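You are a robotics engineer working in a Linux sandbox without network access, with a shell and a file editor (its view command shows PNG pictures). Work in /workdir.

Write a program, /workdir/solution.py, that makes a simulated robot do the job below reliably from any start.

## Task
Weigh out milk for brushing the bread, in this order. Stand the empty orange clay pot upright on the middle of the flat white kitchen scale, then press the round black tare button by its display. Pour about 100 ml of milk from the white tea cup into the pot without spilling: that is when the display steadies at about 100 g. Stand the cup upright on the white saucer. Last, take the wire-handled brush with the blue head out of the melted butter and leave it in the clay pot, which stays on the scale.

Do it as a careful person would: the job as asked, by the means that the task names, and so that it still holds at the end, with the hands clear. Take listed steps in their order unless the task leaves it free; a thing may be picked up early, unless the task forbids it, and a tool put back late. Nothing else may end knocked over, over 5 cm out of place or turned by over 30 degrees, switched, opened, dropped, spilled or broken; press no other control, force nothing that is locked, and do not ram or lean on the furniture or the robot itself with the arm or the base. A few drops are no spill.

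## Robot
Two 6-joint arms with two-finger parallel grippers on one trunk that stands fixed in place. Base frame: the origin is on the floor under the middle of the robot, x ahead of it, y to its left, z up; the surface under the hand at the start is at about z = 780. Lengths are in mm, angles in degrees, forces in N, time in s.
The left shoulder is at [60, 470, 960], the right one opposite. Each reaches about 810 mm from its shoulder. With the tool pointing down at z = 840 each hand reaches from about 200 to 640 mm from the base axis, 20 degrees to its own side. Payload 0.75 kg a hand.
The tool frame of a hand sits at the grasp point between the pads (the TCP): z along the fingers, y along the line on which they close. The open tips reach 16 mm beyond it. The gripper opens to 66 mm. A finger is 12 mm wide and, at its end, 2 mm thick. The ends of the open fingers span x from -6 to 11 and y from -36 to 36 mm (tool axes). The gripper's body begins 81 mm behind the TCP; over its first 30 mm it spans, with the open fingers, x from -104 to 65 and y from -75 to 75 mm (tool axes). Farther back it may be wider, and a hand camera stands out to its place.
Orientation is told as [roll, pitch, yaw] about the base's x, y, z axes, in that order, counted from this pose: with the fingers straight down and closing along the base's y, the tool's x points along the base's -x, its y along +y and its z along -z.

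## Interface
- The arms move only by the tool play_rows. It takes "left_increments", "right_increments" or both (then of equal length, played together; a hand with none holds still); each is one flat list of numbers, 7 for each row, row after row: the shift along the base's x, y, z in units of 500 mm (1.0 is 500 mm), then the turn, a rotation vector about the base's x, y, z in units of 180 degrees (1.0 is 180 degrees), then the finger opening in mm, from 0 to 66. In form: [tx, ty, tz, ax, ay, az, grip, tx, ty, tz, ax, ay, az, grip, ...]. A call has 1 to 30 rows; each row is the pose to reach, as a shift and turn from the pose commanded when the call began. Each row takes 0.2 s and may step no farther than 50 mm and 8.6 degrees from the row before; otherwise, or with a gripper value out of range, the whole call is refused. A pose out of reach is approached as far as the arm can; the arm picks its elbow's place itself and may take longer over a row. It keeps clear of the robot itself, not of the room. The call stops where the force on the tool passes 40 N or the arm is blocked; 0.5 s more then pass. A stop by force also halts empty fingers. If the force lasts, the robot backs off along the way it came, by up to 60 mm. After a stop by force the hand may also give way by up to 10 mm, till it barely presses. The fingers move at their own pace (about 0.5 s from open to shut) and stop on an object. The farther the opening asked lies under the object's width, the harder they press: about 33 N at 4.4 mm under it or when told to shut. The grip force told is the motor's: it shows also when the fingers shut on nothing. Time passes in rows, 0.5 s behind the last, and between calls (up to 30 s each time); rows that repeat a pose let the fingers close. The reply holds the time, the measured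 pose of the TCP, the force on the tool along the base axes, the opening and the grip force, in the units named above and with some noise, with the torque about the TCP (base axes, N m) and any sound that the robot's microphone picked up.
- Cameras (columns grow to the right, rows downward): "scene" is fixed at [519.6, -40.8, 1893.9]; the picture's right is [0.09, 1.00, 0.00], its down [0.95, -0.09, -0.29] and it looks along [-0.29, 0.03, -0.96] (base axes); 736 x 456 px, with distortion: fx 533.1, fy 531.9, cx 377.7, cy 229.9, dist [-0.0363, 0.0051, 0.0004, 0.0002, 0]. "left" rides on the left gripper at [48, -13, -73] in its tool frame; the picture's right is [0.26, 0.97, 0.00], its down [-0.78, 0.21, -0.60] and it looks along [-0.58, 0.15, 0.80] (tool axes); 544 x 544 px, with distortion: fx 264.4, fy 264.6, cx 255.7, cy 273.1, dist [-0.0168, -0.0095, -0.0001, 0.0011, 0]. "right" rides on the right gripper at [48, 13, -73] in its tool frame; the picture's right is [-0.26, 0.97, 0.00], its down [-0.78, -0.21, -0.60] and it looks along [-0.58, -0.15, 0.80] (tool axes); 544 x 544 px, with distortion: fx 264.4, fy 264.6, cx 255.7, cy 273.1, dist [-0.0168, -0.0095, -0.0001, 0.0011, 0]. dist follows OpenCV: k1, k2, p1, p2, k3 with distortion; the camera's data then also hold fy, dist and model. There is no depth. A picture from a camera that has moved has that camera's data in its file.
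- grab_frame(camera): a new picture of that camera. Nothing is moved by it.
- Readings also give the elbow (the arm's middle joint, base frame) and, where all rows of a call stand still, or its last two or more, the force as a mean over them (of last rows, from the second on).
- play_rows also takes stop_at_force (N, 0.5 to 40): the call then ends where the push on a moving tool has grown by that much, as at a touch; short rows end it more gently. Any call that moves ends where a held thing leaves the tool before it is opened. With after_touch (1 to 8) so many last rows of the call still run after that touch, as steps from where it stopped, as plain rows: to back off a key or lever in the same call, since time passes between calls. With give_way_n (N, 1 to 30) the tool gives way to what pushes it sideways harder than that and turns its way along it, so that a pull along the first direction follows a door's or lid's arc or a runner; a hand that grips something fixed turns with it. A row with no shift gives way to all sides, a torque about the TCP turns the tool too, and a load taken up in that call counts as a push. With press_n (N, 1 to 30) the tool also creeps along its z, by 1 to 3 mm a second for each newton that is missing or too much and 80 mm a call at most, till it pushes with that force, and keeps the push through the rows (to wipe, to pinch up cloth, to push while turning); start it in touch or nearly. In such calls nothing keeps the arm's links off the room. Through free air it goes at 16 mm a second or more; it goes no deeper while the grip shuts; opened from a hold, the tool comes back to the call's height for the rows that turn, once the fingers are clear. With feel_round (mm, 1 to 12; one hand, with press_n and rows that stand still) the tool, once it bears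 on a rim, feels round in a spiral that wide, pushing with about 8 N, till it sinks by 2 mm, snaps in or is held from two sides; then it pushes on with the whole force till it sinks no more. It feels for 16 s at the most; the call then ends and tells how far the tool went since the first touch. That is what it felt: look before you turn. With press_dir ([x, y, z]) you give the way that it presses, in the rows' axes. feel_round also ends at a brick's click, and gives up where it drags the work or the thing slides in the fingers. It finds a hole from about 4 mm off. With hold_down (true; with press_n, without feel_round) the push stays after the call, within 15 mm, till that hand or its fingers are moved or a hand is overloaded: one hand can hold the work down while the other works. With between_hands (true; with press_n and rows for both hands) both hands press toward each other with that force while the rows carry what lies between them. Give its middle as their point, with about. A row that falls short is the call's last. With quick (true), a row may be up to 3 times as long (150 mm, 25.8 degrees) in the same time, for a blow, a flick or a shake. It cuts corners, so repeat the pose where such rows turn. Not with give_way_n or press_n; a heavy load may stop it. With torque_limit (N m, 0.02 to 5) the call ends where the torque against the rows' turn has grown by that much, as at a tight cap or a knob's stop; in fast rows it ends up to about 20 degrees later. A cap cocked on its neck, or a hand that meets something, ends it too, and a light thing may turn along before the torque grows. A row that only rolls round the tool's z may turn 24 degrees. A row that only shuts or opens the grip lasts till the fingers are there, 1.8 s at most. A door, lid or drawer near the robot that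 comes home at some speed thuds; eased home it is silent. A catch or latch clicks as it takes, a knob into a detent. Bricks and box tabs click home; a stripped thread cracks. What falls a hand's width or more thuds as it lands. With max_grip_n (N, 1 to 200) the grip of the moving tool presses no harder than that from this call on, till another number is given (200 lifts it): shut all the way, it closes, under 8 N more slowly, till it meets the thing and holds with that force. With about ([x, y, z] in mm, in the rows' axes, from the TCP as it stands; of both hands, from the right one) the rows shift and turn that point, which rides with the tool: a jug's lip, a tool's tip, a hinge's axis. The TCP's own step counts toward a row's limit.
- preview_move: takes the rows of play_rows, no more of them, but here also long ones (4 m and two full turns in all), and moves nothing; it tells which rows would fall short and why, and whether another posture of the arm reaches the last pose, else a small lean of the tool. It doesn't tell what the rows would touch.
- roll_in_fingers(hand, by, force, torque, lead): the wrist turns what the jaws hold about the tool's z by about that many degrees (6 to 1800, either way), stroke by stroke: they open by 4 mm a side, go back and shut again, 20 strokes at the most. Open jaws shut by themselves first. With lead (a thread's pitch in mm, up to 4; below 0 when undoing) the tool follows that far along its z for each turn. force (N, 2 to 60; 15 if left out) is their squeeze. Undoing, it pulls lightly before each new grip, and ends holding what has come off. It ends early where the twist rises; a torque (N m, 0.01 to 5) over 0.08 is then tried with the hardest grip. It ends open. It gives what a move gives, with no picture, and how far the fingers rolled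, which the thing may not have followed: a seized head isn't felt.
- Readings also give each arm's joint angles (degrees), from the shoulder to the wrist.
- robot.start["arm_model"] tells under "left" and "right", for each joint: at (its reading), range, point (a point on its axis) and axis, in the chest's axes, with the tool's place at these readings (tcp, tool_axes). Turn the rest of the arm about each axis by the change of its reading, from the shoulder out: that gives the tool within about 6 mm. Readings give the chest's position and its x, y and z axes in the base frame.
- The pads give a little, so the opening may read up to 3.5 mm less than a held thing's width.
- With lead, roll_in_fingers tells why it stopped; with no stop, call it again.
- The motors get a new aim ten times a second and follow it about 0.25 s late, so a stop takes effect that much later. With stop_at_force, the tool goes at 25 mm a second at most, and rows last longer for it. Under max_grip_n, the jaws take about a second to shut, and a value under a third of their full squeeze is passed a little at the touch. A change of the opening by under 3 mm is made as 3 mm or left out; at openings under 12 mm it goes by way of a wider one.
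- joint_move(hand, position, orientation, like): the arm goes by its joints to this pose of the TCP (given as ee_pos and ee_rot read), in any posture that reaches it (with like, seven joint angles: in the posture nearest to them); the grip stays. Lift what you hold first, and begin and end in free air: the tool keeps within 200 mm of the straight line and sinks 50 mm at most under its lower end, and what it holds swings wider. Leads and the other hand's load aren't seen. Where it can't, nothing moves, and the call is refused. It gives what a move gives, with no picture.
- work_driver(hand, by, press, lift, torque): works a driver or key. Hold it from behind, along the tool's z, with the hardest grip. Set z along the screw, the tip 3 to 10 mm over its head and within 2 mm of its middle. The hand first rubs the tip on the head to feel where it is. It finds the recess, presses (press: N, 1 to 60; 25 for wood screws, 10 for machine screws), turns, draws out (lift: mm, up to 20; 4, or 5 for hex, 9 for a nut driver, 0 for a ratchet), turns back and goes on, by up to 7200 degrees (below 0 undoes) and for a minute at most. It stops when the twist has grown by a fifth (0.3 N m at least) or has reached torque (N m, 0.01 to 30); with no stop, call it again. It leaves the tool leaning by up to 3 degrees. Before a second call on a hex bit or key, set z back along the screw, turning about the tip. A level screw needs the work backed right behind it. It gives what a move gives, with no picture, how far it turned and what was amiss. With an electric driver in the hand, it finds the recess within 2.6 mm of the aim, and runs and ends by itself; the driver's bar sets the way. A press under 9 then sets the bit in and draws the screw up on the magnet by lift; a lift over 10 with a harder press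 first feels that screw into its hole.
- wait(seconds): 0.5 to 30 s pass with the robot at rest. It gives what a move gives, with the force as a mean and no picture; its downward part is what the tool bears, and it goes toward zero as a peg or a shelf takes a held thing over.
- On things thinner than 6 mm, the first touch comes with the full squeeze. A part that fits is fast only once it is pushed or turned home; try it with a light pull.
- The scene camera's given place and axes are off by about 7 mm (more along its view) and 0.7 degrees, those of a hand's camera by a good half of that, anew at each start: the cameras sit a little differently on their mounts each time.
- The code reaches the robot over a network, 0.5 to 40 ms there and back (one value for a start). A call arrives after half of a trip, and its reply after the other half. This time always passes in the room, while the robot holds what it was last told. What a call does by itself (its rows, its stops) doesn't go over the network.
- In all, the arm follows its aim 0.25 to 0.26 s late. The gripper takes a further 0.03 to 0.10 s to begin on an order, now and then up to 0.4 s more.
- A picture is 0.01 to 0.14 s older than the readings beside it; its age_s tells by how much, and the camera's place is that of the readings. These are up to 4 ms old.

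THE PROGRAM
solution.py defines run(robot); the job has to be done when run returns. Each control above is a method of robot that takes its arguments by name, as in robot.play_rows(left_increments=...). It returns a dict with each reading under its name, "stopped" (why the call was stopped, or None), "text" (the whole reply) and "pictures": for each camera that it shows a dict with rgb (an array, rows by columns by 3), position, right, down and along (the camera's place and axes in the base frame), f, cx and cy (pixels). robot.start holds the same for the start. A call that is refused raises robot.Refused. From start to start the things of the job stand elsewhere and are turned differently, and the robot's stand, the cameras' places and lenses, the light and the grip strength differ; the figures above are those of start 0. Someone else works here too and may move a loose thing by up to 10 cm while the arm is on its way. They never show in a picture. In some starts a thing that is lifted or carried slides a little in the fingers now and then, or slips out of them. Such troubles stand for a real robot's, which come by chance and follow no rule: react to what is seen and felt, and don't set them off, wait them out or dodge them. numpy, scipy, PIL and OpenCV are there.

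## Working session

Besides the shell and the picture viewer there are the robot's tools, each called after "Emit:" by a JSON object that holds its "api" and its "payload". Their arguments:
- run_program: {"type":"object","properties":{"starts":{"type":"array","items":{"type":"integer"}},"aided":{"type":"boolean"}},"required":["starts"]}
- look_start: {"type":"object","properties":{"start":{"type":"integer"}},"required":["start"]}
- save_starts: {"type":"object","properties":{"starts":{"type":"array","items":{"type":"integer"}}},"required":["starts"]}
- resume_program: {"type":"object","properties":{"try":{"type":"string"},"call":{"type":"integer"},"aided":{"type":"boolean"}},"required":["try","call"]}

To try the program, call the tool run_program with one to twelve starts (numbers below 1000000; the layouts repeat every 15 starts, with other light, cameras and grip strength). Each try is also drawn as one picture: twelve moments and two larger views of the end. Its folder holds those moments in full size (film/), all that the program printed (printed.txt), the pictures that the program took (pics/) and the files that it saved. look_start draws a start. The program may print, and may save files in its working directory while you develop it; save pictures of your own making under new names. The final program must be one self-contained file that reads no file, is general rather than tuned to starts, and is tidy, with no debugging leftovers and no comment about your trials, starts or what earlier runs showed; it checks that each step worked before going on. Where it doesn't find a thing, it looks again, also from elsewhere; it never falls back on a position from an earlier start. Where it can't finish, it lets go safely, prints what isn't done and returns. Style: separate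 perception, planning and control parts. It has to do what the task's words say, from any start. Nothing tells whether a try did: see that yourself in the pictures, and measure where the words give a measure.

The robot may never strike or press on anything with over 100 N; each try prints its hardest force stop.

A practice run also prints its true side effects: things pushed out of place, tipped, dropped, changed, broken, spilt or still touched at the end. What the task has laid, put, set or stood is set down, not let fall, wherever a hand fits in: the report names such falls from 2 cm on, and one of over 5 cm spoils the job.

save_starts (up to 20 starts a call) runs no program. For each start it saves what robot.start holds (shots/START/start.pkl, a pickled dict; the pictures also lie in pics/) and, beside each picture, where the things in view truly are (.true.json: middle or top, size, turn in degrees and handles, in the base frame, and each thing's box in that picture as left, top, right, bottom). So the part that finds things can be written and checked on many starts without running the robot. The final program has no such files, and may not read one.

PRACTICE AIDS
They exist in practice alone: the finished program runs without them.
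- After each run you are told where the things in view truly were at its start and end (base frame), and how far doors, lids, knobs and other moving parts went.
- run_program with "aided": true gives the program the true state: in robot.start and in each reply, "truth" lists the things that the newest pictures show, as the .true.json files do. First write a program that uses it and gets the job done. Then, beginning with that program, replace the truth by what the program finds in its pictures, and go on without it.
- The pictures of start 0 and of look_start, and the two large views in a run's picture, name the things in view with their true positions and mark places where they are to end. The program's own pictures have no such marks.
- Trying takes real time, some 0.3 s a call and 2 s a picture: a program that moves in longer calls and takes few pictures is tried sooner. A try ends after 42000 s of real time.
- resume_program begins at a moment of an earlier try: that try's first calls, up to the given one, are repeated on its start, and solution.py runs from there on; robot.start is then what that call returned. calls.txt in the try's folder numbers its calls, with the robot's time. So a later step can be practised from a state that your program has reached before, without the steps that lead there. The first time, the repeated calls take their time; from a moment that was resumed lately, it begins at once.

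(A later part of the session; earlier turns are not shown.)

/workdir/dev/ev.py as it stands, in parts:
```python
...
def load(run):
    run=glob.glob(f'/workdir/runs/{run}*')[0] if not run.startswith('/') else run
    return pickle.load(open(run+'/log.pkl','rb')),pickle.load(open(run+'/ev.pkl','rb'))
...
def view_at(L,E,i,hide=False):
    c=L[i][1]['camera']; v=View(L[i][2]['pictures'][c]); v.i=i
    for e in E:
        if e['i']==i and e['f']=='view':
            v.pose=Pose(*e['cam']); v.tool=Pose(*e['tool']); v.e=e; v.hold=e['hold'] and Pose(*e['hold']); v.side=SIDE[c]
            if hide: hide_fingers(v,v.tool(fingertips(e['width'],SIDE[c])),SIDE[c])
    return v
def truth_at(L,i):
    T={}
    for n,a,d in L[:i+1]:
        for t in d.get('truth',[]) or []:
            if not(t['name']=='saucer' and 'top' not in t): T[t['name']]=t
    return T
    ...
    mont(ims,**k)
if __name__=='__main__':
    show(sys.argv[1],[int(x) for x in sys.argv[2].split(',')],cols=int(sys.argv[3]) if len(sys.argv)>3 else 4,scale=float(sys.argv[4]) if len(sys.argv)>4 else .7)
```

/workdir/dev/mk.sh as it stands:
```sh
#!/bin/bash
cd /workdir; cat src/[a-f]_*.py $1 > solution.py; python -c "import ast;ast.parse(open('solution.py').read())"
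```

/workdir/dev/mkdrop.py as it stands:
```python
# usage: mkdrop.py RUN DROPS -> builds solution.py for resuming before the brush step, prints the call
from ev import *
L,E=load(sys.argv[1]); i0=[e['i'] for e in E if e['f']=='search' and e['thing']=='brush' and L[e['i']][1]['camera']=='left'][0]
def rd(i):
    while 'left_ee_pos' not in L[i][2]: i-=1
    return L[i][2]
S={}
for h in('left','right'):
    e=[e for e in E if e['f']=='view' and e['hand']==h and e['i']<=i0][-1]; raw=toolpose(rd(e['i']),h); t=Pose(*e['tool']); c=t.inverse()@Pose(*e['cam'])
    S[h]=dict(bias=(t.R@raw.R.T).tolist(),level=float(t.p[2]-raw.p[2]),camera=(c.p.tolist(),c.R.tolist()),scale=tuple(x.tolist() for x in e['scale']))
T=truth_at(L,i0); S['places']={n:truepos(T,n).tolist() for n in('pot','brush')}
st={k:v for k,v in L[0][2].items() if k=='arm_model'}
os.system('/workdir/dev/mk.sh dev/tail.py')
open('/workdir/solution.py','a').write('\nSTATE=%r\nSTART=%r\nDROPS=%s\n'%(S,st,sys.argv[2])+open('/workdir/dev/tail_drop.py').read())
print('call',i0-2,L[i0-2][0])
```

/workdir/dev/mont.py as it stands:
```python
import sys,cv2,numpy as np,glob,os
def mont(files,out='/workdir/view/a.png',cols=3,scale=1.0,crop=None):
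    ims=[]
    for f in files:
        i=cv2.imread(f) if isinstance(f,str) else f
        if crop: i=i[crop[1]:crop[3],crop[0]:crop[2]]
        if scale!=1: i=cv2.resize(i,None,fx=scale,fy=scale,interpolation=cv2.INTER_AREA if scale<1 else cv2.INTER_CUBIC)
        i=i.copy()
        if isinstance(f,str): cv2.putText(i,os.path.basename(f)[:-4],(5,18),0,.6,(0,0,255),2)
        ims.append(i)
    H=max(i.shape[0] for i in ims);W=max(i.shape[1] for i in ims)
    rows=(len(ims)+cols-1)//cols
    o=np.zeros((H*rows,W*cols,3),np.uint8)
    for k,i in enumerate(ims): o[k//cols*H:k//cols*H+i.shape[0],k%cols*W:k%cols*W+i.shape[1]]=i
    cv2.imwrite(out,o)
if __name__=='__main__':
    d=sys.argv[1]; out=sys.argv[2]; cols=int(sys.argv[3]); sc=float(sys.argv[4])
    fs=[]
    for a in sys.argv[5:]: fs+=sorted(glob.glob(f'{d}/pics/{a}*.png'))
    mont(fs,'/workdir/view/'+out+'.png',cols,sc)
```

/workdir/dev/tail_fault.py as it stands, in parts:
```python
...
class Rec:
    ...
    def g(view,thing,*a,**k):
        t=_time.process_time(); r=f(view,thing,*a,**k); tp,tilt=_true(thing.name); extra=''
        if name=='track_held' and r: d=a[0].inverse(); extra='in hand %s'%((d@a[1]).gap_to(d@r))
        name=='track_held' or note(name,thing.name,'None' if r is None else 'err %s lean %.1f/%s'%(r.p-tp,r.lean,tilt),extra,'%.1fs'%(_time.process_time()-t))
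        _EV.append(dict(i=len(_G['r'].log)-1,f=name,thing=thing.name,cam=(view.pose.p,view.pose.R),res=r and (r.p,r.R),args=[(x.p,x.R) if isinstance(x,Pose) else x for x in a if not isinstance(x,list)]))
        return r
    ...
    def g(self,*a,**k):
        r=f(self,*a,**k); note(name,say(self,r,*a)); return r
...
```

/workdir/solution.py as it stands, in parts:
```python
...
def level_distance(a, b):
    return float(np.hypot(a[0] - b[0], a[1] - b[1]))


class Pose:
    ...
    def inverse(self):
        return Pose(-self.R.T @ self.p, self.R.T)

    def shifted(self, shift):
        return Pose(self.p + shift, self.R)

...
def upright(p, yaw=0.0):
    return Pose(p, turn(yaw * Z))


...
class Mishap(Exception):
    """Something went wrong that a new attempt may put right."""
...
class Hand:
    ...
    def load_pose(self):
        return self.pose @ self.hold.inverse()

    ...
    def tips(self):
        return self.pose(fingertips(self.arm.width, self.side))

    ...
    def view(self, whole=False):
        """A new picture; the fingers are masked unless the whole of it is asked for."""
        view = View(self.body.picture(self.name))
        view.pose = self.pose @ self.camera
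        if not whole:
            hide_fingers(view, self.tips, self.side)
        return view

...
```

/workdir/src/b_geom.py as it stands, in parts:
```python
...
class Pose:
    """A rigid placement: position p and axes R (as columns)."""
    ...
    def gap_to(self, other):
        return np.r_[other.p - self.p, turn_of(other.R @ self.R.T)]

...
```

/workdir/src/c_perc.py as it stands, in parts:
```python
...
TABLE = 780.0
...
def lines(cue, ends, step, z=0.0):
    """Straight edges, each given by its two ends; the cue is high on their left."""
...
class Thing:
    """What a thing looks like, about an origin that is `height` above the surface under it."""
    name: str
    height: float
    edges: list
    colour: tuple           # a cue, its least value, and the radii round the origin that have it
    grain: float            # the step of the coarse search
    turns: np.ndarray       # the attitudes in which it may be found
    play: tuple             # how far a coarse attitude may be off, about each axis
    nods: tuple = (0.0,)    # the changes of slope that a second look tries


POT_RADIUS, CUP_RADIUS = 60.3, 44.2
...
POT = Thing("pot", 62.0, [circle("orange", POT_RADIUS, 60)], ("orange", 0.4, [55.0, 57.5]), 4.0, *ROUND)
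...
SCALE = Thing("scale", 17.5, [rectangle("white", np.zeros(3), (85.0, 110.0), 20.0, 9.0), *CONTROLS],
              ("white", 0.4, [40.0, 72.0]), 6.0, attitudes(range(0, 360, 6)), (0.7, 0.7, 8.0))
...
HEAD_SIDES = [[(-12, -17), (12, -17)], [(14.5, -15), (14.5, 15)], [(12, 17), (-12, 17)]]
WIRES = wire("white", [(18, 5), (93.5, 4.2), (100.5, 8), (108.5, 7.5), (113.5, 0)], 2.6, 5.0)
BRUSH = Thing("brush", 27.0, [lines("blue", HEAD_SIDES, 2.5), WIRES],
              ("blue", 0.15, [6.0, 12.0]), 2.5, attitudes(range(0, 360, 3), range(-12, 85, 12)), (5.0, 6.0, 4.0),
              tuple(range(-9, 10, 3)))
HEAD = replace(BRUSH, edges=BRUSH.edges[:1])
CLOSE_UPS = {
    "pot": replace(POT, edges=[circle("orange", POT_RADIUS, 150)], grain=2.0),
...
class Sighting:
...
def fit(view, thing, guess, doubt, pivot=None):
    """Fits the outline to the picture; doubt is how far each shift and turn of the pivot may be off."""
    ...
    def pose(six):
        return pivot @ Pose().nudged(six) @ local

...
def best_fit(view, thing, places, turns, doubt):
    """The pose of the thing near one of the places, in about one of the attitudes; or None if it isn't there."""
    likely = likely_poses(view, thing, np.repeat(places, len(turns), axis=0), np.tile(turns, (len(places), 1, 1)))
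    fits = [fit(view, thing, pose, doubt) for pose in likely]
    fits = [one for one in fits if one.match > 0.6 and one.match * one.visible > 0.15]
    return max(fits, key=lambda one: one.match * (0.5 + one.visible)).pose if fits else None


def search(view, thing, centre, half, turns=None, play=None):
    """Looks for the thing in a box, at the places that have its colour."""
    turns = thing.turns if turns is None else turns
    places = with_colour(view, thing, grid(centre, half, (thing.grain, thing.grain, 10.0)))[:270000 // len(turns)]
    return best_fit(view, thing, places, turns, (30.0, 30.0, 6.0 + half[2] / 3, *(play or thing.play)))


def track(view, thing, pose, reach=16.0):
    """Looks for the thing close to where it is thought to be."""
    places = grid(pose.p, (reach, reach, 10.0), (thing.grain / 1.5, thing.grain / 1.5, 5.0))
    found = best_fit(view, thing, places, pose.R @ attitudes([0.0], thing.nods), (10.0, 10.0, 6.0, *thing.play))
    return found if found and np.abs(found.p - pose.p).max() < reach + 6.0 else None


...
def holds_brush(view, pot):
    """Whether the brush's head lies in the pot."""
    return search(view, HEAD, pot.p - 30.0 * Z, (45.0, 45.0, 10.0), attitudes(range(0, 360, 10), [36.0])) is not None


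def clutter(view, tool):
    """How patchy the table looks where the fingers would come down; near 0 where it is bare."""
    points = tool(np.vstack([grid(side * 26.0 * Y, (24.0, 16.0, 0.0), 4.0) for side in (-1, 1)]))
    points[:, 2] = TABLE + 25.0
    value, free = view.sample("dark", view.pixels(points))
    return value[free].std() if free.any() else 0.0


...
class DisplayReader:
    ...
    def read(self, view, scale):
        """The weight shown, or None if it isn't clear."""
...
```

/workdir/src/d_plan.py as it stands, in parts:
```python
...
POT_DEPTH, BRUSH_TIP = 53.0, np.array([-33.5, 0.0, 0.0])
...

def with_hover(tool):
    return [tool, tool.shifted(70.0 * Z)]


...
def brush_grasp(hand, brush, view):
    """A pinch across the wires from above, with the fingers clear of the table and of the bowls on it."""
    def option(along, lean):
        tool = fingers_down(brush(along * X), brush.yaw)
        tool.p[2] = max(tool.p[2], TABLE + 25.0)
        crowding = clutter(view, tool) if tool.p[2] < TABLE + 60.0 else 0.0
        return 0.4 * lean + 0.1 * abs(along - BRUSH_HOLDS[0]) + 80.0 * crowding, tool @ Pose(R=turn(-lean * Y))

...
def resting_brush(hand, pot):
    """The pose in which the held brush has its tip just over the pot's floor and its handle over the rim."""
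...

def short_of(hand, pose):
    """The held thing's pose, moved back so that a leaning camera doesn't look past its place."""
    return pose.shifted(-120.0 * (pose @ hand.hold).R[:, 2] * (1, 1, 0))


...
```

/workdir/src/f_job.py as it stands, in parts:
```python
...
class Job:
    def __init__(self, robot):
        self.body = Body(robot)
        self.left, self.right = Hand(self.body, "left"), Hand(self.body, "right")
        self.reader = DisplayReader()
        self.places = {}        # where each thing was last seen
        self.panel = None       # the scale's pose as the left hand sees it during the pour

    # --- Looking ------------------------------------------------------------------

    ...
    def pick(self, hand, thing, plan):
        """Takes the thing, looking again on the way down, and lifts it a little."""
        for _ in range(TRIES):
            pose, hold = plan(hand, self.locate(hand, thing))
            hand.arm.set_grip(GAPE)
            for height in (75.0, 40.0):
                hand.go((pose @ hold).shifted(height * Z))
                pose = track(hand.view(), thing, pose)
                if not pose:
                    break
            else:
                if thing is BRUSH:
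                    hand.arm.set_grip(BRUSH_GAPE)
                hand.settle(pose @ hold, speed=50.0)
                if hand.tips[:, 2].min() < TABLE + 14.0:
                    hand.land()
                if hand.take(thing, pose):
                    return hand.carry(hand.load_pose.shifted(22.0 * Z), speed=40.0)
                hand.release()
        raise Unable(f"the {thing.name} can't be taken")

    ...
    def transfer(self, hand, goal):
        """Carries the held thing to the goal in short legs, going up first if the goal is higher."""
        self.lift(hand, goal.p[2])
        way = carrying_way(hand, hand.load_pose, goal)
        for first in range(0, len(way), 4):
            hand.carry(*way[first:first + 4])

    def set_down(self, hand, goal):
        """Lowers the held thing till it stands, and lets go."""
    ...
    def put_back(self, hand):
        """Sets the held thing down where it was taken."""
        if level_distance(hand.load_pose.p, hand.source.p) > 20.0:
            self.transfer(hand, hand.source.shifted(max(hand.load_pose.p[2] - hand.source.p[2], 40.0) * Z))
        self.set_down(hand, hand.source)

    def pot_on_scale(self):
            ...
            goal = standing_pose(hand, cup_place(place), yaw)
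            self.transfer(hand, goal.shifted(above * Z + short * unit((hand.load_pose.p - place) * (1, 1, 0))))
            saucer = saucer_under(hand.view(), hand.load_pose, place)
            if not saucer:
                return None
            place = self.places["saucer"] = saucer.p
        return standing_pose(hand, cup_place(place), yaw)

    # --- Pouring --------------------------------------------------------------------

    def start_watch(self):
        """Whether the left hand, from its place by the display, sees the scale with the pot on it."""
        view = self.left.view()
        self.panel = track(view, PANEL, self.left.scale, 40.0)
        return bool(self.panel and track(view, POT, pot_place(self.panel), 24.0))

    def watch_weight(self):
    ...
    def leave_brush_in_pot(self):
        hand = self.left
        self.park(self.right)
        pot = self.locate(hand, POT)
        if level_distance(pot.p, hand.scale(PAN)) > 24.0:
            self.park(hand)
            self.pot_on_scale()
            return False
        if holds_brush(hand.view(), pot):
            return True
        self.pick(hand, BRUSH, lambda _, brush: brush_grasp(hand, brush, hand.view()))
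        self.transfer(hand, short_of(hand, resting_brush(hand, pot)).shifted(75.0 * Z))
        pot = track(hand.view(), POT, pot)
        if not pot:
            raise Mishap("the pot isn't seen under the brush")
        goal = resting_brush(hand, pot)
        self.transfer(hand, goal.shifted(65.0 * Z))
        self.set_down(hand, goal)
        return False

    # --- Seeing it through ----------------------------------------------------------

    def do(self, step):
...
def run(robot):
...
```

View /workdir/view/a.png

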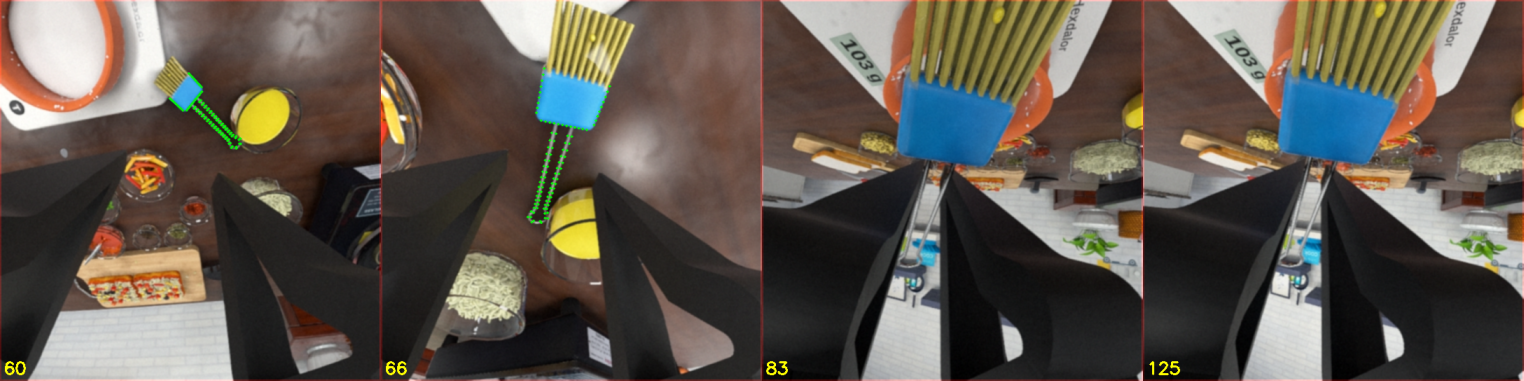

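```bash
cd /workdir/dev && cat lib.py | head -40; python - <<'E'
from ev import *
L,E=load('036')
for i in range(205,len(L)):
    n,k,d=L[i]
    if n=='play_rows':
        print(i,d['left_ee_pos'],d['left_ee_rot'],d['left_force'],d['left_joint angles'],d['left_grip_width'],len(k.get('left_increments',[]))//7,(d['stopped'] or '')[:40])
E
```

```text
import pickle,glob,time,sys,os
for f in('a_head','b_geom','c_perc'): exec(open(f'/workdir/src/{f}.py').read())
from mont import mont
np.set_printoptions(suppress=True,precision=1,linewidth=200,formatter={'float':lambda v:'%5.1f'%v})
SIDE={'left':1,'right':-1}
def toolpose(d,h): return Pose(d[h+'_ee_pos'],Rotation.from_euler('xyz',d[h+'_ee_rot'],degrees=True).as_matrix()@FINGERS_DOWN)
def shots(run):
    L=pickle.load(open(run+'/log.pkl','rb')); T={}; out=[]
    for i,(n,a,d) in enumerate(L):
        if 'left_ee_pos' in d: last=d
        for t in d.get('truth',[]) or []:
            if not(t['name']=='saucer' and 'top' not in t): T[t['name']]=t
        if n=='grab_frame':
            c=a['camera']; out.append(dict(i=i,cam=c,tag=d.get('tag'),pic=d['pictures'][c],T=dict(T),last=last))
    return out
def SURVEY(): return sorted([r for r in glob.glob('/workdir/runs/01[01]_*') if r[-10:]!='010_start4'],key=lambda r:int(r.split('start')[-1]))
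def truepos(T,n):
    if n=='pot': c=T['clay pot']['centre']; return np.r_[c[:2],c[2]+30]
    if n=='cup': return np.r_[T['tea cup']['centre'][:2],864.5]-17.7*heading(T['tea cup']['yaw'])
    if n=='saucer': return np.r_[T['saucer']['top'][:2],792]
    if n=='brush': return truebrush(T).p
    if n=='scale': return np.r_[T['kitchen scale']['centre'][:2],797.5]
def handview(s,B=np.eye(3),shift=np.zeros(3),hide=True):
    v=View(s['pic']); h=s['cam']; t=toolpose(s['last'],h); g=SIDE[h]; w=s['last'][h+'_grip_width']
    v.tool=Pose(t.p,B@t.R); v.pose=v.tool@(t.inverse()@v.pose).shifted(shift); v.tips=v.tool(fingertips(w,g))
    if hide: hide_fingers(v,v.tips,g)
    return v
def truebrush(T):
    b=T['basting brush']; return upright(b['centre'],b['yaw'])@Pose(R=turn(-b['tilt']*Y))@Pose([-40.5,0,0])
def draw(v,items,label='',mask=True):
    im=(v.rgb[...,::-1]*255).astype(np.uint8).copy()
    if mask: im[v.free==0,2]=np.minimum(im[v.free==0,2].astype(int)+60,255)
    for th,pose in items:
        for e in th.edges:
            for u in v.pixels(pose(e.points)): cv2.circle(im,tuple((u*8).round().astype(int).tolist()),10,(0,255,0),-1,cv2.LINE_AA,3)
    cv2.putText(im,label,(5,im.shape[0]-10),0,.8,(0,255,255),2); return im
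205 [463.3, 194.4, 885.3] [-2.1, 3.4, 37.9] [-0.9, 0.8, -11.1] [32.8, 30.5, 0.0, 79.7, 4.2, 68.9, 69.2] 8.9 12 
207 [464.9, 193.3, 935.3] [-2.2, 3.3, 37.8] [-0.9, 1.2, -9.0] [32.7, 28.0, 0.0, 74.0, 4.0, 77.1, 69.7] 8.9 9 
209 [386.9, 126.4, 939.1] [1.1, 1.6, 1.2] [14.4, -15.0, -0.5] [46.2, 26.6, 0.0, 75.5, 0.5, 79.9, 47.3] 8.9 13 
211 [315.7, 76.5, 937.7] [5.2, -1.2, -27.3] [12.0, -18.7, 1.0] [59.1, 25.5, 0.0, 77.7, -5.1, 78.6, 32.9] 8.9 11 
214 [423.9, 157.7, 928.0] [0.1, 28.6, 14.1] [-22.9, 13.2, -3.5] [32.3, 41.6, 0.0, 56.3, 20.7, 102.0, 47.1] 8.9 16 
216 [471.9, 198.2, 910.6] [-3.6, 43.9, 33.9] [8.1, -3.4, 4.5] [19.5, 46.7, 0.0, 56.4, 37.2, 101.0, 54.1] 8.9 11 
218 [471.9, 197.1, 836.5] [-4.5, 43.9, 33.1] [-1.7, 0.6, 15.5] [19.5, 52.4, 0.0, 60.3, 36.7, 93.0, 47.7] 8.9 12 
219 [473.8, 196.0, 835.6] [-4.4, 43.5, 33.5] [-24.5, 7.4, 23.1] [19.6, 52.6, 0.0, 59.8, 36.6, 92.7, 48.2] 8.9 6 
220 [474.4, 195.5, 835.9] [-4.2, 43.4, 33.9] [1.1, -0.6, 1.4] [19.7, 52.8, 0.0, 59.5, 36.6, 92.8, 48.6] 8.9 6 stopped in row 4 (left hand): the force 
221 [474.4, 195.8, 835.7] [-4.5, 43.4, 33.5] [-0.6, -1.9, 13.6] [19.6, 52.7, 0.0, 59.7, 36.6, 92.7, 48.2] 8.9 7 
222 [474.1, 196.5, 836.1] [-5.0, 43.6, 32.8] [-1.9, -1.7, 24.0] [19.5, 52.7, 0.0, 59.7, 36.7, 92.9, 47.6] 8.9 6 
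223 [474.4, 195.9, 836.1] [-4.8, 43.5, 33.2] [2.1, -1.5, 0.3] [19.6, 52.7, 0.0, 59.7, 36.7, 92.8, 48.0] 8.9 9 stopped in row 7 (left hand): the force 
224 [475.8, 195.2, 834.4] [-5.1, 43.0, 33.3] [-1.4, -0.4, 23.3] [19.7, 52.6, 0.0, 59.9, 36.6, 91.9, 48.0] 8.9 13 
226 [478.9, 192.0, 838.3] [-6.8, 44.2, 33.6] [-2.9, -1.0, 0.6] [19.2, 52.5, 0.0, 59.9, 38.6, 91.5, 48.1] 8.9 10 stopped in row 7 (left hand): the force 
227 [479.7, 191.4, 839.6] [-9.3, 44.4, 32.2] [-1.9, 0.8, 1.7] [18.9, 52.0, 0.0, 61.1, 39.7, 90.5, 46.5] 8.9 18 stopped in row 18 (left hand): the force
228 [480.1, 191.8, 840.0] [-10.3, 44.7, 31.3] [-4.1, -1.5, 34.9] [18.7, 51.9, 0.0, 61.3, 40.2, 90.4, 45.7] 8.9 18 
229 [480.0, 191.9, 841.0] [-10.2, 44.8, 31.5] [-1.7, -0.1, 1.8] [18.7, 51.9, 0.0, 61.2, 40.3, 90.6, 46.0] 8.9 8 stopped in row 3 (left hand): the force 
230 [480.0, 191.5, 840.5] [-10.2, 44.6, 31.6] [0.5, -1.7, 1.6] [18.7, 51.8, 0.0, 61.4, 40.1, 90.3, 46.0] 8.9 11 stopped in row 11 (left hand): the force
231 [480.0, 192.3, 841.0] [-10.3, 44.7, 31.1] [1.2, -1.1, 1.5] [18.7, 51.8, 0.0, 61.3, 40.1, 90.6, 45.6] 8.9 11 stopped in row 10 (left hand): the force
232 [481.1, 191.4, 840.0] [-10.9, 44.3, 30.9] [3.0, -1.0, 9.1] [18.7, 51.8, 0.0, 61.3, 40.1, 90.0, 45.4] 8.9 10 
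233 [481.1, 191.3, 839.9] [-10.8, 44.2, 30.9] [-9.9, 3.4, 7.6] [18.7, 51.8, 0.0, 61.3, 40.1, 90.0, 45.5] 27.9 4 
234 [479.7, 192.3, 894.7] [-9.2, 45.5, 31.6] [-3.0, 1.3, -9.4] [18.7, 48.3, 0.0, 57.7, 40.5, 97.2, 50.8] 27.9 8 
235 [481.3, 191.9, 948.6] [-9.1, 45.5, 31.7] [-2.7, -0.3, -8.3] [18.7, 45.7, 0.0, 52.0, 41.5, 103.4, 56.3] 27.9 7 
236 [252.5, 559.3, 1039.4] [-3.6, 2.8, 7.4] [11.5, 4.8, 7.1] [-27.2, -25.2, 0.0, 118.7, 2.5, 90.4, -19.8] 27.9 17 
```

```bash
cd /workdir/dev && grep -n "slide" ../runs/036*/dev.txt | tail -32 | cut -c1-170; python ev.py 036 206,208,210,212,215,217,225 4 0.7
```

```text
52:#80 t362 slide brush true [-2.9 -4.2 -3.1] seen [0.2 1.3 -0.1 0.8 -0.0 0.3] w 8.6 err [3.0 3.7 1.9] lean 21.1/22 z 914
53:#82 t365 slide brush true [-3.4 -7.4 -3.1] seen [0.2 1.3 -0.1 0.8 -0.0 0.3] w 8.6 err [4.8 6.0 2.8] lean 35.7/37 z 908
55:#85 t370 slide brush true [-1.6 -2.4 -2.3] seen [0.2 1.3 -0.1 0.8 -0.0 0.3] w 8.6 err [2.7 3.5 3.7] lean 10.7/11 z 911
56:#87 t373 slide brush true [-0.9 -0.5 0.5] seen [0.2 1.3 -0.1 0.8 -0.0 0.3] w 8.6 err [2.9 3.3 16.3] lean 13.4/12 z 894
57:#93 t383 slide brush true [-0.4 -0.3 0.0] seen [0.2 1.3 -0.1 0.8 -0.0 0.3] w 8.6 err [3.3 3.3 16.8] lean 14.0/13 z 798
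69:#114 t424 slide brush true [0.0 0.0 0.0] seen [0.2 1.0 -0.2 0.2 -0.3 -0.0] w 8.7 err [5.1 2.3 16.7] lean 14.3/13 z 784
70:#116 t426 slide brush true [-0.1 -0.3 -0.3] seen [0.2 1.0 -0.2 0.2 -0.3 -0.0] w 8.7 err [4.3 3.0 16.2] lean 13.3/12 z 795
72:#118 t430 slide brush true [-1.2 -0.5 -0.3] seen [0.2 1.0 -0.2 0.2 -0.3 -0.0] w 8.7 err [2.9 3.0 16.2] lean 13.3/12 z 885
73:#120 t432 slide brush true [-1.1 -1.3 0.4] seen [0.2 1.0 -0.2 0.2 -0.3 -0.0] w 8.7 err [2.5 3.7 16.9] lean 13.3/12 z 893
74:#122 t437 slide brush true [-2.6 -4.5 -2.7] seen [0.2 1.0 -0.2 0.2 -0.3 -0.0] w 8.7 err [2.9 3.7 2.5] lean 20.8/22 z 913
75:#124 t440 slide brush true [-2.7 -7.4 -3.1] seen [0.2 1.0 -0.2 0.2 -0.3 -0.0] w 8.7 err [5.1 5.7 3.3] lean 36.3/38 z 908
77:#127 t445 slide brush true [-2.2 -2.8 -1.8] seen [0.2 1.0 -0.2 0.2 -0.3 -0.0] w 8.7 err [2.2 2.8 3.8] lean 10.9/11 z 911
78:#129 t448 slide brush true [-0.7 -0.8 0.5] seen [0.2 1.0 -0.2 0.2 -0.3 -0.0] w 8.7 err [2.8 3.4 17.2] lean 13.8/13 z 894
79:#135 t458 slide brush true [-0.3 -1.2 -0.3] seen [0.2 1.0 -0.2 0.2 -0.3 -0.0] w 8.6 err [3.3 3.5 16.6] lean 14.3/13 z 796
91:#157 t501 slide brush true [0.0 0.0 0.0] seen [-0.3 1.1 0.5 -0.9 -0.4 -0.2] w 8.6 err [4.6 1.9 17.6] lean 15.0/13 z 784
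92:#159 t503 slide brush true [-0.4 -0.3 0.1] seen [-0.3 1.1 0.5 -0.9 -0.4 -0.2] w 8.6 err [4.4 2.4 16.8] lean 13.1/12 z 794
94:#161 t506 slide brush true [-1.1 -1.0 -0.0] seen [-0.3 1.1 0.5 -0.9 -0.4 -0.2] w 8.6 err [3.0 3.0 16.6] lean 13.3/12 z 886
95:#163 t509 slide brush true [-1.2 -1.3 -0.1] seen [-0.3 1.1 0.5 -0.9 -0.4 -0.2] w 8.6 err [2.8 3.1 16.5] lean 13.2/12 z 892
96:#165 t513 slide brush true [-2.4 -4.6 -3.2] seen [-0.3 1.1 0.5 -0.9 -0.4 -0.2] w 8.6 err [3.3 3.1 2.1] lean 20.8/22 z 914
97:#167 t516 slide brush true [-2.9 -7.4 -3.6] seen [-0.3 1.1 0.5 -0.9 -0.4 -0.2] w 8.6 err [5.0 4.8 2.5] lean 35.8/37 z 909
99:#170 t521 slide brush true [-1.6 -2.8 -1.8] seen [-0.3 1.1 0.5 -0.9 -0.4 -0.2] w 8.6 err [2.7 2.6 4.9] lean 11.2/12 z 910
100:#172 t524 slide brush true [-0.9 -0.7 0.9] seen [-0.3 1.1 0.5 -0.9 -0.4 -0.2] w 8.6 err [2.9 3.1 17.9] lean 14.8/13 z 894
101:#178 t534 slide brush true [0.2 -0.7 0.7] seen [-0.3 1.1 0.5 -0.9 -0.4 -0.2] w 8.6 err [3.9 2.9 19.1] lean 15.5/15 z 798
113:#202 t579 slide brush true [0.0 0.0 0.0] seen [-0.9 -2.2 0.8 -1.1 0.2 -0.3] w 8.6 err [2.5 4.7 17.4] lean 15.1/14 z 784
114:#204 t581 slide brush true [-0.7 0.2 0.3] seen [-0.9 -2.2 0.8 -1.1 0.2 -0.3] w 8.6 err [4.5 2.9 16.8] lean 13.3/13 z 785
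116:#206 t585 slide brush true [8.3 -0.0 -3.3] seen [-3.1 -2.6 30.5 2.1 -41.9 -1.5] w 8.9 err [-1.3 0.6 36.6] lean 13.2/53 z 853
117:#208 t588 slide brush true [7.9 -0.2 -3.3] seen [-3.1 -2.6 30.5 2.1 -41.9 -1.5] w 8.9 err [1.2 0.7 6.9] lean 35.2/53 z 903
118:#210 t591 slide brush true [6.1 0.3 -3.6] seen [-3.1 -2.6 30.5 2.1 -41.9 -1.5] w 8.9 err [-0.6 -0.5 6.7] lean 34.6/54 z 906
119:#212 t595 slide brush true [6.2 0.3 -4.2] seen [-3.1 -2.6 30.5 2.1 -41.9 -1.5] w 8.9 err [-2.2 0.5 7.1] lean 35.2/57 z 904
121:#215 t599 slide brush true [5.9 0.2 -0.6] seen [-3.1 -2.6 30.5 2.1 -41.9 -1.5] w 8.9 err [3.9 -0.1 8.7] lean 11.3/27 z 909
122:#217 t602 slide brush true [5.5 1.8 1.6] seen [-3.1 -2.6 30.5 2.1 -41.9 -1.5] w 8.9 err [6.6 2.7 9.4] lean 14.6/12 z 901
125:#225 t617 slide brush true [5.8 3.2 1.4] seen [-3.6 -2.6 31.4 -0.5 -44.9 -0.6] w 8.9 err [7.6 1.4 9.3] lean 15.2/13 z 824
```

View /workdir/view/a.png

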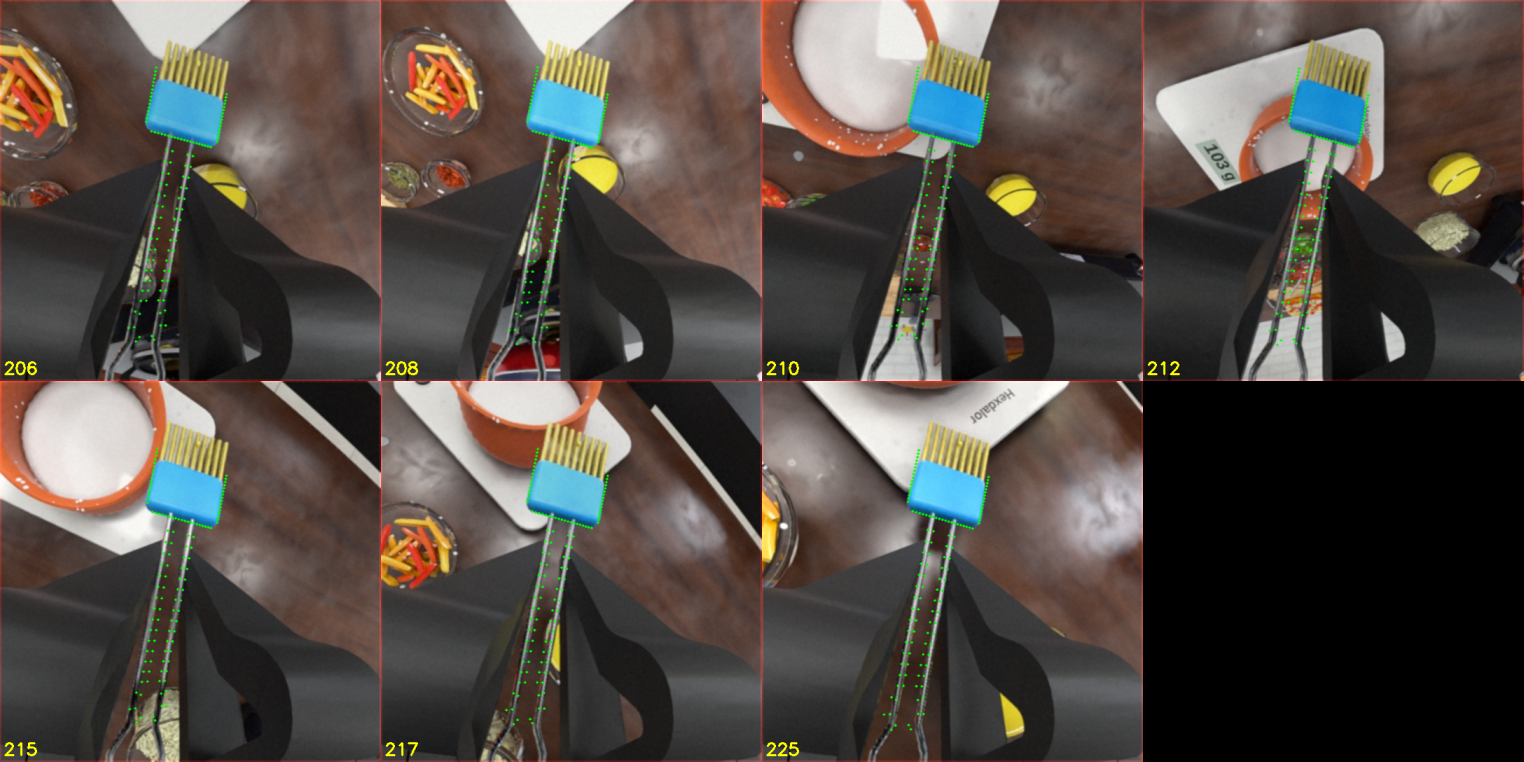

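```bash
cd /workdir/dev && cat reg.py; python - <<'E'
from ev import *
for r in('034','035'):
    L,E=load(r)
    print(r,[(e['i'],L[e['i']][1]['camera'],e['res'] is not None) for e in E if e['f']=='search' and e['thing']=='brush'])
E
```

```text
# replays hand-camera searches with the present code and compares with the truth
from ev import *
def cupaxis(T): c=T['tea cup']; return np.r_[c['centre'][:2],c['centre'][2]+41.5]-17.7*heading(c['yaw'])
for pat in sys.argv[2:]:
  for run in sorted(glob.glob('/workdir/runs/'+pat)):
    L,E=load(run); out=[]
    for e in E:
        if e['f']!='search' or e['thing'] not in sys.argv[1].split(','): continue
        i=e['i']; cam=L[i][1]['camera']; a=e['args']
        if e['thing']=='brush' and len(a)>2: continue
        v=view_at(L,E,i,True); th=THINGS[e['thing']]; t0=time.time(); r=search(v,th,*a); t0=time.time()-t0
        old=e['res'] and e['res'][0]
        f=r and fit(v,th,r,(1,1,1,.1,.1,.1))
        d='same' if r and old is not None and np.abs(r.p-old).max()<2.5 else ('None' if not r and old is None else 'NEW %s old %s'%(r and r.p,old))
        out.append('%d:%s %s %s%s'%(i,th.name,d,'%.2f'%f.match if r else '',' %.0fs'%t0 if t0>1.5 else ''))
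    print(run.split('/')[-1],' | '.join(out))
034 [(3, 'left', False), (5, 'left', True), (7, 'left', True), (38, 'left', False), (40, 'left', True), (42, 'left', True), (69, 'left', False), (71, 'left', False), (73, 'scene', False), (75, 'left', False), (77, 'left', True), (79, 'left', False), (81, 'left', False)]
035 [(3, 'left', False), (5, 'left', True), (30, 'left', True)]
```

```bash
cd /workdir/dev && python ev.py 034 69,71,77,79 4 0.7; cp ../view/a.png ../view/b.png; python ev.py 035 29,30 4 0.7 2>&1 | tail -1;  python ev.py 035 30 4 0.7; python - <<'E'
import cv2,numpy as np
a=cv2.imread('/workdir/view/a.png');b=cv2.imread('/workdir/view/b.png')
a=a[:b.shape[0],:381]
cv2.imwrite('/workdir/view/a.png',np.hstack([b,a]))
E
```

```text
(no output)
```

View /workdir/view/a.png

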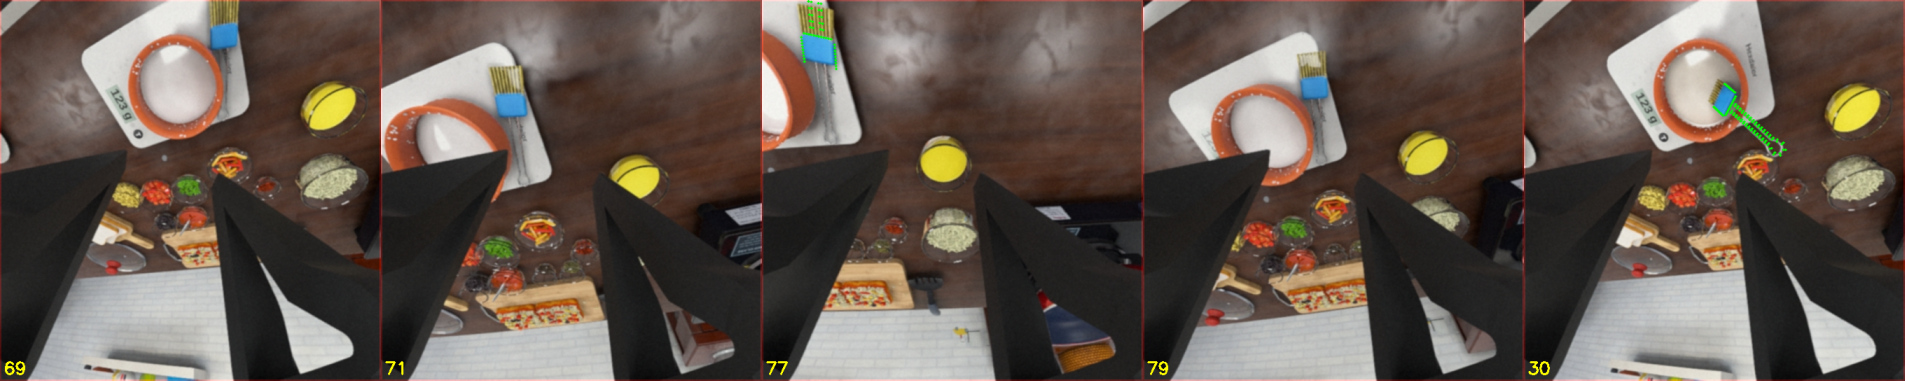

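```bash
cd /workdir/dev && nproc && cat > gl.py <<'E'
from ev import *
from multiprocessing import Pool
GB=replace(BRUSH,edges=[BRUSH.edges[0],replace(WIRES,glossy=True)])
def job(run):
    L,E=load(run); out=[]
    for e in E:
        if e['f'] not in('search','track') or e['thing']!='brush': continue
        i=e['i']; cam=L[i][1]['camera']; a=e['args']
        if e['f']=='search' and len(a)>2: continue
        v=view_at(L,E,i,True)
        r=search(v,GB,*a) if e['f']=='search' else track(v,GB,Pose(*a[0]))
        old=e['res'] and Pose(*e['res'])
        f=r and fit(v,GB,r,(1,1,1,.1,.1,.1)); T=truth_at(L,i)['basting brush']
        if r and old: g=old.gap_to(r); d='same' if np.abs(g[:3]).max()<2.5 and np.abs(g[3:]).max()<3 else 'DIFF %s'%g
        elif r: d='NEW %s yaw %.0f lean %.0f true %s %s %s'%(r.p,r.yaw,r.lean,T['centre'],T['yaw'],T['tilt'])
        else: d='LOST' if old else 'None'
        out.append('%d%s%s %s %s'%(i,cam[0],e['f'][0],d,'%.2f'%f.match if r else ''))
    return run.split('/')[-1]+' '+' | '.join(out)
if __name__=='__main__':
    runs=[r for p in sys.argv[1:] for r in sorted(glob.glob('/workdir/runs/'+p))]
    for s in Pool(4).imap(job,runs): print(s,flush=True)
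E
OMP_NUM_THREADS=1 timeout 570 python gl.py '021*' '034*' '035*'
```

```text
2
021_start100 3ss DIFF [ -0.8   0.2  -2.5  -5.1   4.6   0.4] 0.93 | 140ls same 1.00 | 143lt same 0.99 | 145lt same 0.93
021_start101 3ss DIFF [  0.1   0.1  -0.2  -1.2  -0.1  -3.3] 0.95 | 139ls same 1.00 | 142lt same 0.99 | 144lt same 0.98
021_start102 3ss DIFF [  0.4   0.9  -0.6  12.4 -14.0 -11.2] 0.89 | 140ls same 1.00 | 143lt same 1.00 | 145lt same 1.00
021_start103 3ss DIFF [ -0.8   0.1  -2.7 -29.5  20.2  10.1] 0.94 | 137ls same 1.00 | 140lt same 1.00 | 142lt same 0.98
021_start104 3ss DIFF [-19.8   2.4   2.0  44.9  33.1 168.0] 0.58 | 126ls same 1.00 | 129lt same 1.00 | 131lt same 0.98
021_start105 3ss DIFF [ -0.6   0.3  -6.3  -2.3   3.1  -1.1] 0.96 | 140ls same 1.00 | 143lt same 0.99 | 145lt same 0.99
021_start106 3ss DIFF [  0.5   0.7  -2.5 -17.7  12.7   0.8] 0.92
021_start107 3ss same 0.97 | 128ls same 0.99 | 131lt same 1.00 | 133lt same 0.97 | 152ls NEW [487.6 169.8 777.2] yaw 129 lean 73 true [475.0, 185.0, 852.0] 91.0 74 0.81 | 154ss DIFF [ -0.3   1.3  18.3  23.3   4.0  -0.4] 0.99 | 156ls NEW [482.5 178.9 808.2] yaw 92 lean 75 true [475.0, 185.0, 852.0] 91.0 74 0.90 | 158ls NEW [516.5 157.6 761.3] yaw 62 lean 71 true [475.0, 185.0, 852.0] 91.0 74 0.79 | 160ls NEW [482.9 180.4 809.7] yaw 92 lean 75 true [475.0, 185.0, 852.0] 91.0 74 0.89 | 162ls DIFF [-17.7 -13.7  27.0  29.1 -11.7  21.6] 0.96 | 164ls NEW [484.7 168.2 771.7] yaw 69 lean 68 true [475.0, 185.0, 852.0] 91.0 74 0.78 | 166ls None  | 168ls None 
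021_start108 3ss DIFF [ -0.3  -0.3  -0.0  -2.4   3.6   0.1] 0.98 | 140ls same 1.00 | 143lt same 1.00 | 145lt same 1.00
021_start109 3ss LOST  | 134ls same 1.00 | 137lt same 1.00 | 139lt same 0.99
021_start110 3ss DIFF [  0.4   0.6  -1.0   3.3  -2.8  -0.4] 0.98 | 136ls same 1.00 | 139lt same 1.00 | 141lt same 0.99
021_start111 3ss DIFF [ -0.3  -0.6   0.3  -3.3   2.1   1.6] 0.99 | 135ls same 1.00 | 138lt same 1.00 | 140lt same 0.92
034_start103 5ls DIFF [  0.2   1.4   5.7   2.3   5.5  -1.0] 0.97 | 7ls DIFF [ -0.0   0.0   1.0  -0.6   3.0  -0.1] 0.94 | 11lt same 0.98 | 13lt same 0.98 | 40ls same 0.98 | 42ls same 0.98 | 46lt DIFF [  0.3  -0.3   2.9  -1.2   2.0   0.2] 0.99 | 48lt same 0.90 | 71ls NEW [337.2 137.5 801.1] yaw -12 lean 3 true [370.0, 132.0, 802.0] -14.0 0 0.83 | 73ss NEW [331.4 147.7 798.6] yaw -28 lean 48 true [370.0, 132.0, 802.0] -14.0 0 0.61 | 75ls None  | 77ls DIFF [ -5.4  -8.0 -17.9  12.0  -1.9 178.9] 0.69 | 79ls None  | 81ls None 
035_start103 5ls same 1.00 | 9lt same 1.00 | 11lt same 0.97
```

```bash
cd /workdir && cp -r src old/src037 && python - <<'E'
import re
def sub(f,a,b):
    p='/workdir/src/'+f; s=open(p).read(); assert s.count(a)==1,(f,a,s.count(a)); open(p,'w').write(s.replace(a,b))
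sub('c_perc.py','''    nods: tuple = (0.0,)    # the changes of slope that a second look tries
''','''    nods: tuple = (0.0,)    # the changes of slope that a second look tries
    other_edges: list = ()  # its outline on a pale ground, if that differs
''')
sub('c_perc.py','''              tuple(range(-9, 10, 3)))
HEAD = replace(BRUSH, edges=BRUSH.edges[:1])
''','''              tuple(range(-9, 10, 3)), [lines("blue", HEAD_SIDES, 2.5), replace(WIRES, glossy=True)])
HEAD = replace(BRUSH, edges=BRUSH.edges[:1], other_edges=())
''')
sub('c_perc.py','''    fits = [one for one in fits if one.match > 0.6 and one.match * one.visible > 0.15]
''','''    fits = [one for one in fits if one.match > 0.6 and one.match * one.visible > 0.15]
    if not fits and thing.other_edges:
        return best_fit(view, replace(thing, edges=thing.other_edges, other_edges=()), places, turns, doubt)
''')
sub('d_plan.py','''def with_hover(tool):''','''def ground(scale, point):
    """The height of what lies under the point, the scale or the table."""
    return TABLE + SCALE.height * np.all(np.abs(scale.inverse()(point)[:2]) < (95.0, 120.0))


def with_hover(tool):''')
sub('d_plan.py','''        tool.p[2] = max(tool.p[2], TABLE + 25.0)
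        crowding = clutter(view, tool) if tool.p[2] < TABLE + 60.0 else 0.0
''','''        tool.p[2] = max(tool.p[2], ground(hand.scale, tool.p) + 25.0)
        crowding = clutter(view, tool) if tool.p[2] < ground(hand.scale, tool.p) + 60.0 else 0.0
''')
sub('d_plan.py','''def short_of(hand, pose):
    """The held thing's pose, moved back so that a leaning camera doesn't look past its place."""
    return pose.shifted(-120.0 * (pose @ hand.hold).R[:, 2] * (1, 1, 0))
''','''def lookouts(hand, goal):
    """The held thing's poses from which the camera sees its goal: from behind it, then from either side."""
    tool = goal @ hand.hold
    return [goal.shifted(tool.R @ (0.0, aside, -120.0) * (1, 1, 0) + 75.0 * Z) for aside in (0.0, 110.0, -110.0)]


def way_back(hand):
    """Where the held thing goes back to. A brush that has swung goes tip first, so that the tool stays upright."""
    if hand.load is not BRUSH:
        return hand.source
    return Pose(hand.source(BRUSH_TIP), (hand.source @ hand.first_hold @ hand.hold.inverse()).R) @ Pose(-BRUSH_TIP)
''')
sub('f_job.py','''        self.panel = None       # the scale's pose as the left hand sees it during the pour
''','''        self.panel = None       # the scale's pose as the left hand sees it during the pour
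        self.brush_is_set_down = False
''')
sub('f_job.py','''hand.tips[:, 2].min() < TABLE + 14.0:''','''hand.tips[:, 2].min() < ground(hand.scale, hand.pose.p) + 14.0:''')
sub('f_job.py','''        if level_distance(hand.load_pose.p, hand.source.p) > 20.0:
            self.transfer(hand, hand.source.shifted(max(hand.load_pose.p[2] - hand.source.p[2], 40.0) * Z))
        self.set_down(hand, hand.source)
''','''        goal = way_back(hand)
        if level_distance(hand.load_pose.p, goal.p) > 20.0:
            self.transfer(hand, goal.shifted(max(hand.load_pose.p[2] - goal.p[2], 40.0) * Z))
        self.set_down(hand, way_back(hand))
''')
sub('f_job.py','''    # --- Pouring ---''','''    def approach_pot(self, pot):
        """Brings the brush near the pot and finds the pot again. Gives the brush's goal, or None."""
        hand = self.left
        for k in range(3):
            self.transfer(hand, lookouts(hand, resting_brush(hand, pot))[k])
            seen = track(hand.view(), POT, pot)
            if seen:
                return resting_brush(hand, seen)
        return None

    # --- Pouring ---''')
sub('f_job.py','''        if holds_brush(hand.view(), pot):
            return True
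        self.pick(hand, BRUSH, lambda _, brush: brush_grasp(hand, brush, hand.view()))
        self.transfer(hand, short_of(hand, resting_brush(hand, pot)).shifted(75.0 * Z))
        pot = track(hand.view(), POT, pot)
        if not pot:
            raise Mishap("the pot isn't seen under the brush")
        goal = resting_brush(hand, pot)
        self.transfer(hand, goal.shifted(65.0 * Z))
        self.set_down(hand, goal)
        return False
''','''        if holds_brush(hand.view(), pot):
            if self.brush_is_set_down:
                return True
            self.places["brush"] = pot.p        # it fell in: take it again and set it down
        self.brush_is_set_down = False
        self.pick(hand, BRUSH, lambda _, brush: brush_grasp(hand, brush, hand.view()))
        goal = self.approach_pot(pot)
        if not goal:
            raise Mishap("the pot isn't seen past the brush")
        self.transfer(hand, goal.shifted(65.0 * Z))
        self.set_down(hand, goal)
        self.brush_is_set_down = True
        return False
''')
E
awk 'length>120{print FILENAME": "FNR}' src/*.py; cat runs/034*/printed.txt; grep -h "_rs=" runs/03[456]*/solution.py | cut -c1-80; head -3 runs/035*/calls.txt; grep -n "resum" runs/035*/calls.txt | head; wc -l runs/03[456]*/calls.txt
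```

```text
drop [383.0, 198.0, 784.0] 0.0 0
Trying again: the brush slipped out of the fingers.
drop [370.0, 132.0, 802.0] -14.0 0
Trying again: the brush slipped out of the fingers.
UNABLE the brush isn't found
_rs=np.random.RandomState(int(_time.time())%100000); _D={'left':DROPS,'rows':Non
_rs=np.random.RandomState(int(_time.time())%100000); _D={'left':DROPS,'rows':Non
_rs=np.random.RandomState(int(_time.time())%100000); _D={'left':DROPS,'rows':Non
1 4.7 s play_rows
2 8.1 s play_rows
3 8.1 s grab_frame
  244 runs/034_start103/calls.txt
  164 runs/035_start103/calls.txt
  369 runs/036_start103/calls.txt
  777 total
```

```bash
cd /workdir && grep -A3 FAULT runs/034*/dev.txt | tail -4; sed -n 195,203p runs/034*/calls.txt; sed -n 156,164p runs/035*/calls.txt; sed -n 184,192p runs/036*/calls.txt; cd dev; python mkdrop.py 021_start103 0
```

```text
#63 t375 FAULT [370.0, 132.0, 802.0] -14.0 0
#64 t376 set_grip left 44.0 -> 44.5
#68 t387 search pot err [3.4 -1.1 -0.8] lean 1.2/0  0.1s
#69 t387 search brush None  0.0s
195 320.1 s play_rows
196 322.2 s play_rows
197 326.6 s play_rows
198 330.9 s play_rows
199 330.9 s grab_frame
200 331.1 s grab_frame
201 333.4 s play_rows
202 333.4 s grab_frame
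203 340.2 s play_rows
156 254.3 s play_rows
157 254.3 s grab_frame
158 256.1 s play_rows
159 258.2 s play_rows
160 262.3 s play_rows
161 266.6 s play_rows
162 266.7 s grab_frame
163 266.8 s grab_frame
164 271.2 s play_rows
184 310.6 s play_rows
185 310.6 s grab_frame
186 312.1 s play_rows
187 314.2 s play_rows
188 318.2 s play_rows
189 322.5 s play_rows
190 322.5 s grab_frame
191 322.7 s grab_frame
192 325.0 s play_rows
call 133 play_rows
```

Emit:
{"api": "resume_program", "payload": {"try": "034_start103", "call": 197, "aided": true}}

```text
start 103: the program ran to its end; ended at 398 s after 42 calls; force stops 0; side effects: none; picture: runs/038_start103/film.png
truly, at the start (base frame, mm): clay pot middle [302.0, 316.0, 812.0], turned -29.0 degrees; kitchen scale pan top [360.0, 68.0, 798.0], turned 0.0 degrees; kitchen scale tare button middle [415.0, -36.0, 799.0], slid to -0.0 (shut 0.0, open 2.0); tea cup middle [338.0, -147.0, 823.0], turned -89.0 degrees; saucer top [294.0, -381.0, 784.0], turned 44.0 degrees; basting brush middle [510.0, 300.0, 831.0], turned 44.0 degrees; kitchen scale middle [360.0, 50.0, 789.0], turned 0.0 degrees; bell pepper strip middle [504.0, 108.0, 811.0], turned 83.0 degrees; bell pepper strip middle [513.0, 86.0, 805.0], turned -47.0 degrees; melted butter bowl middle [480.0, 270.0, 802.0], turned -90.0 degrees; bell pepper strip middle [511.0, 113.0, 803.0], turned -111.0 degrees; bell pepper strip middle [518.0, 107.0, 805.0], turned 66.0 degrees; bell pepper strip middle [521.0, 96.0, 800.0], turned 109.0 degrees; bell pepper strip middle [512.0, 125.0, 808.0], turned 56.0 degrees; parsley sprig middle [548.0, 10.0, 794.0], turned -103.0 degrees; parsley sprig middle [555.0, -7.0, 796.0], turned -53.0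 degrees
truly, at the end (base frame, mm): clay pot middle [365.0, 67.0, 830.0], turned -22.0 degrees; kitchen scale pan top [360.0, 68.0, 798.0], turned 0.0 degrees; kitchen scale tare button middle [415.0, -36.0, 799.0], slid to -0.0 (shut 0.0, open 2.0); tea cup middle [309.0, -385.0, 827.0], turned -8.0 degrees; saucer top [294.0, -381.0, 784.0], turned 44.0 degrees; basting brush middle [400.0, 60.0, 850.0], turned -12.0 degrees; saucer middle [294.0, -381.0, 788.0], turned 44.0 degrees; melted butter bowl middle [480.0, 272.0, 802.0], turned -88.0 degrees
truly, parts that move: kitchen scale tare button slides from 0 (shut) to 2 (open) mm: -0 at the start, -0 to -0 on the way, -0 at the end
```

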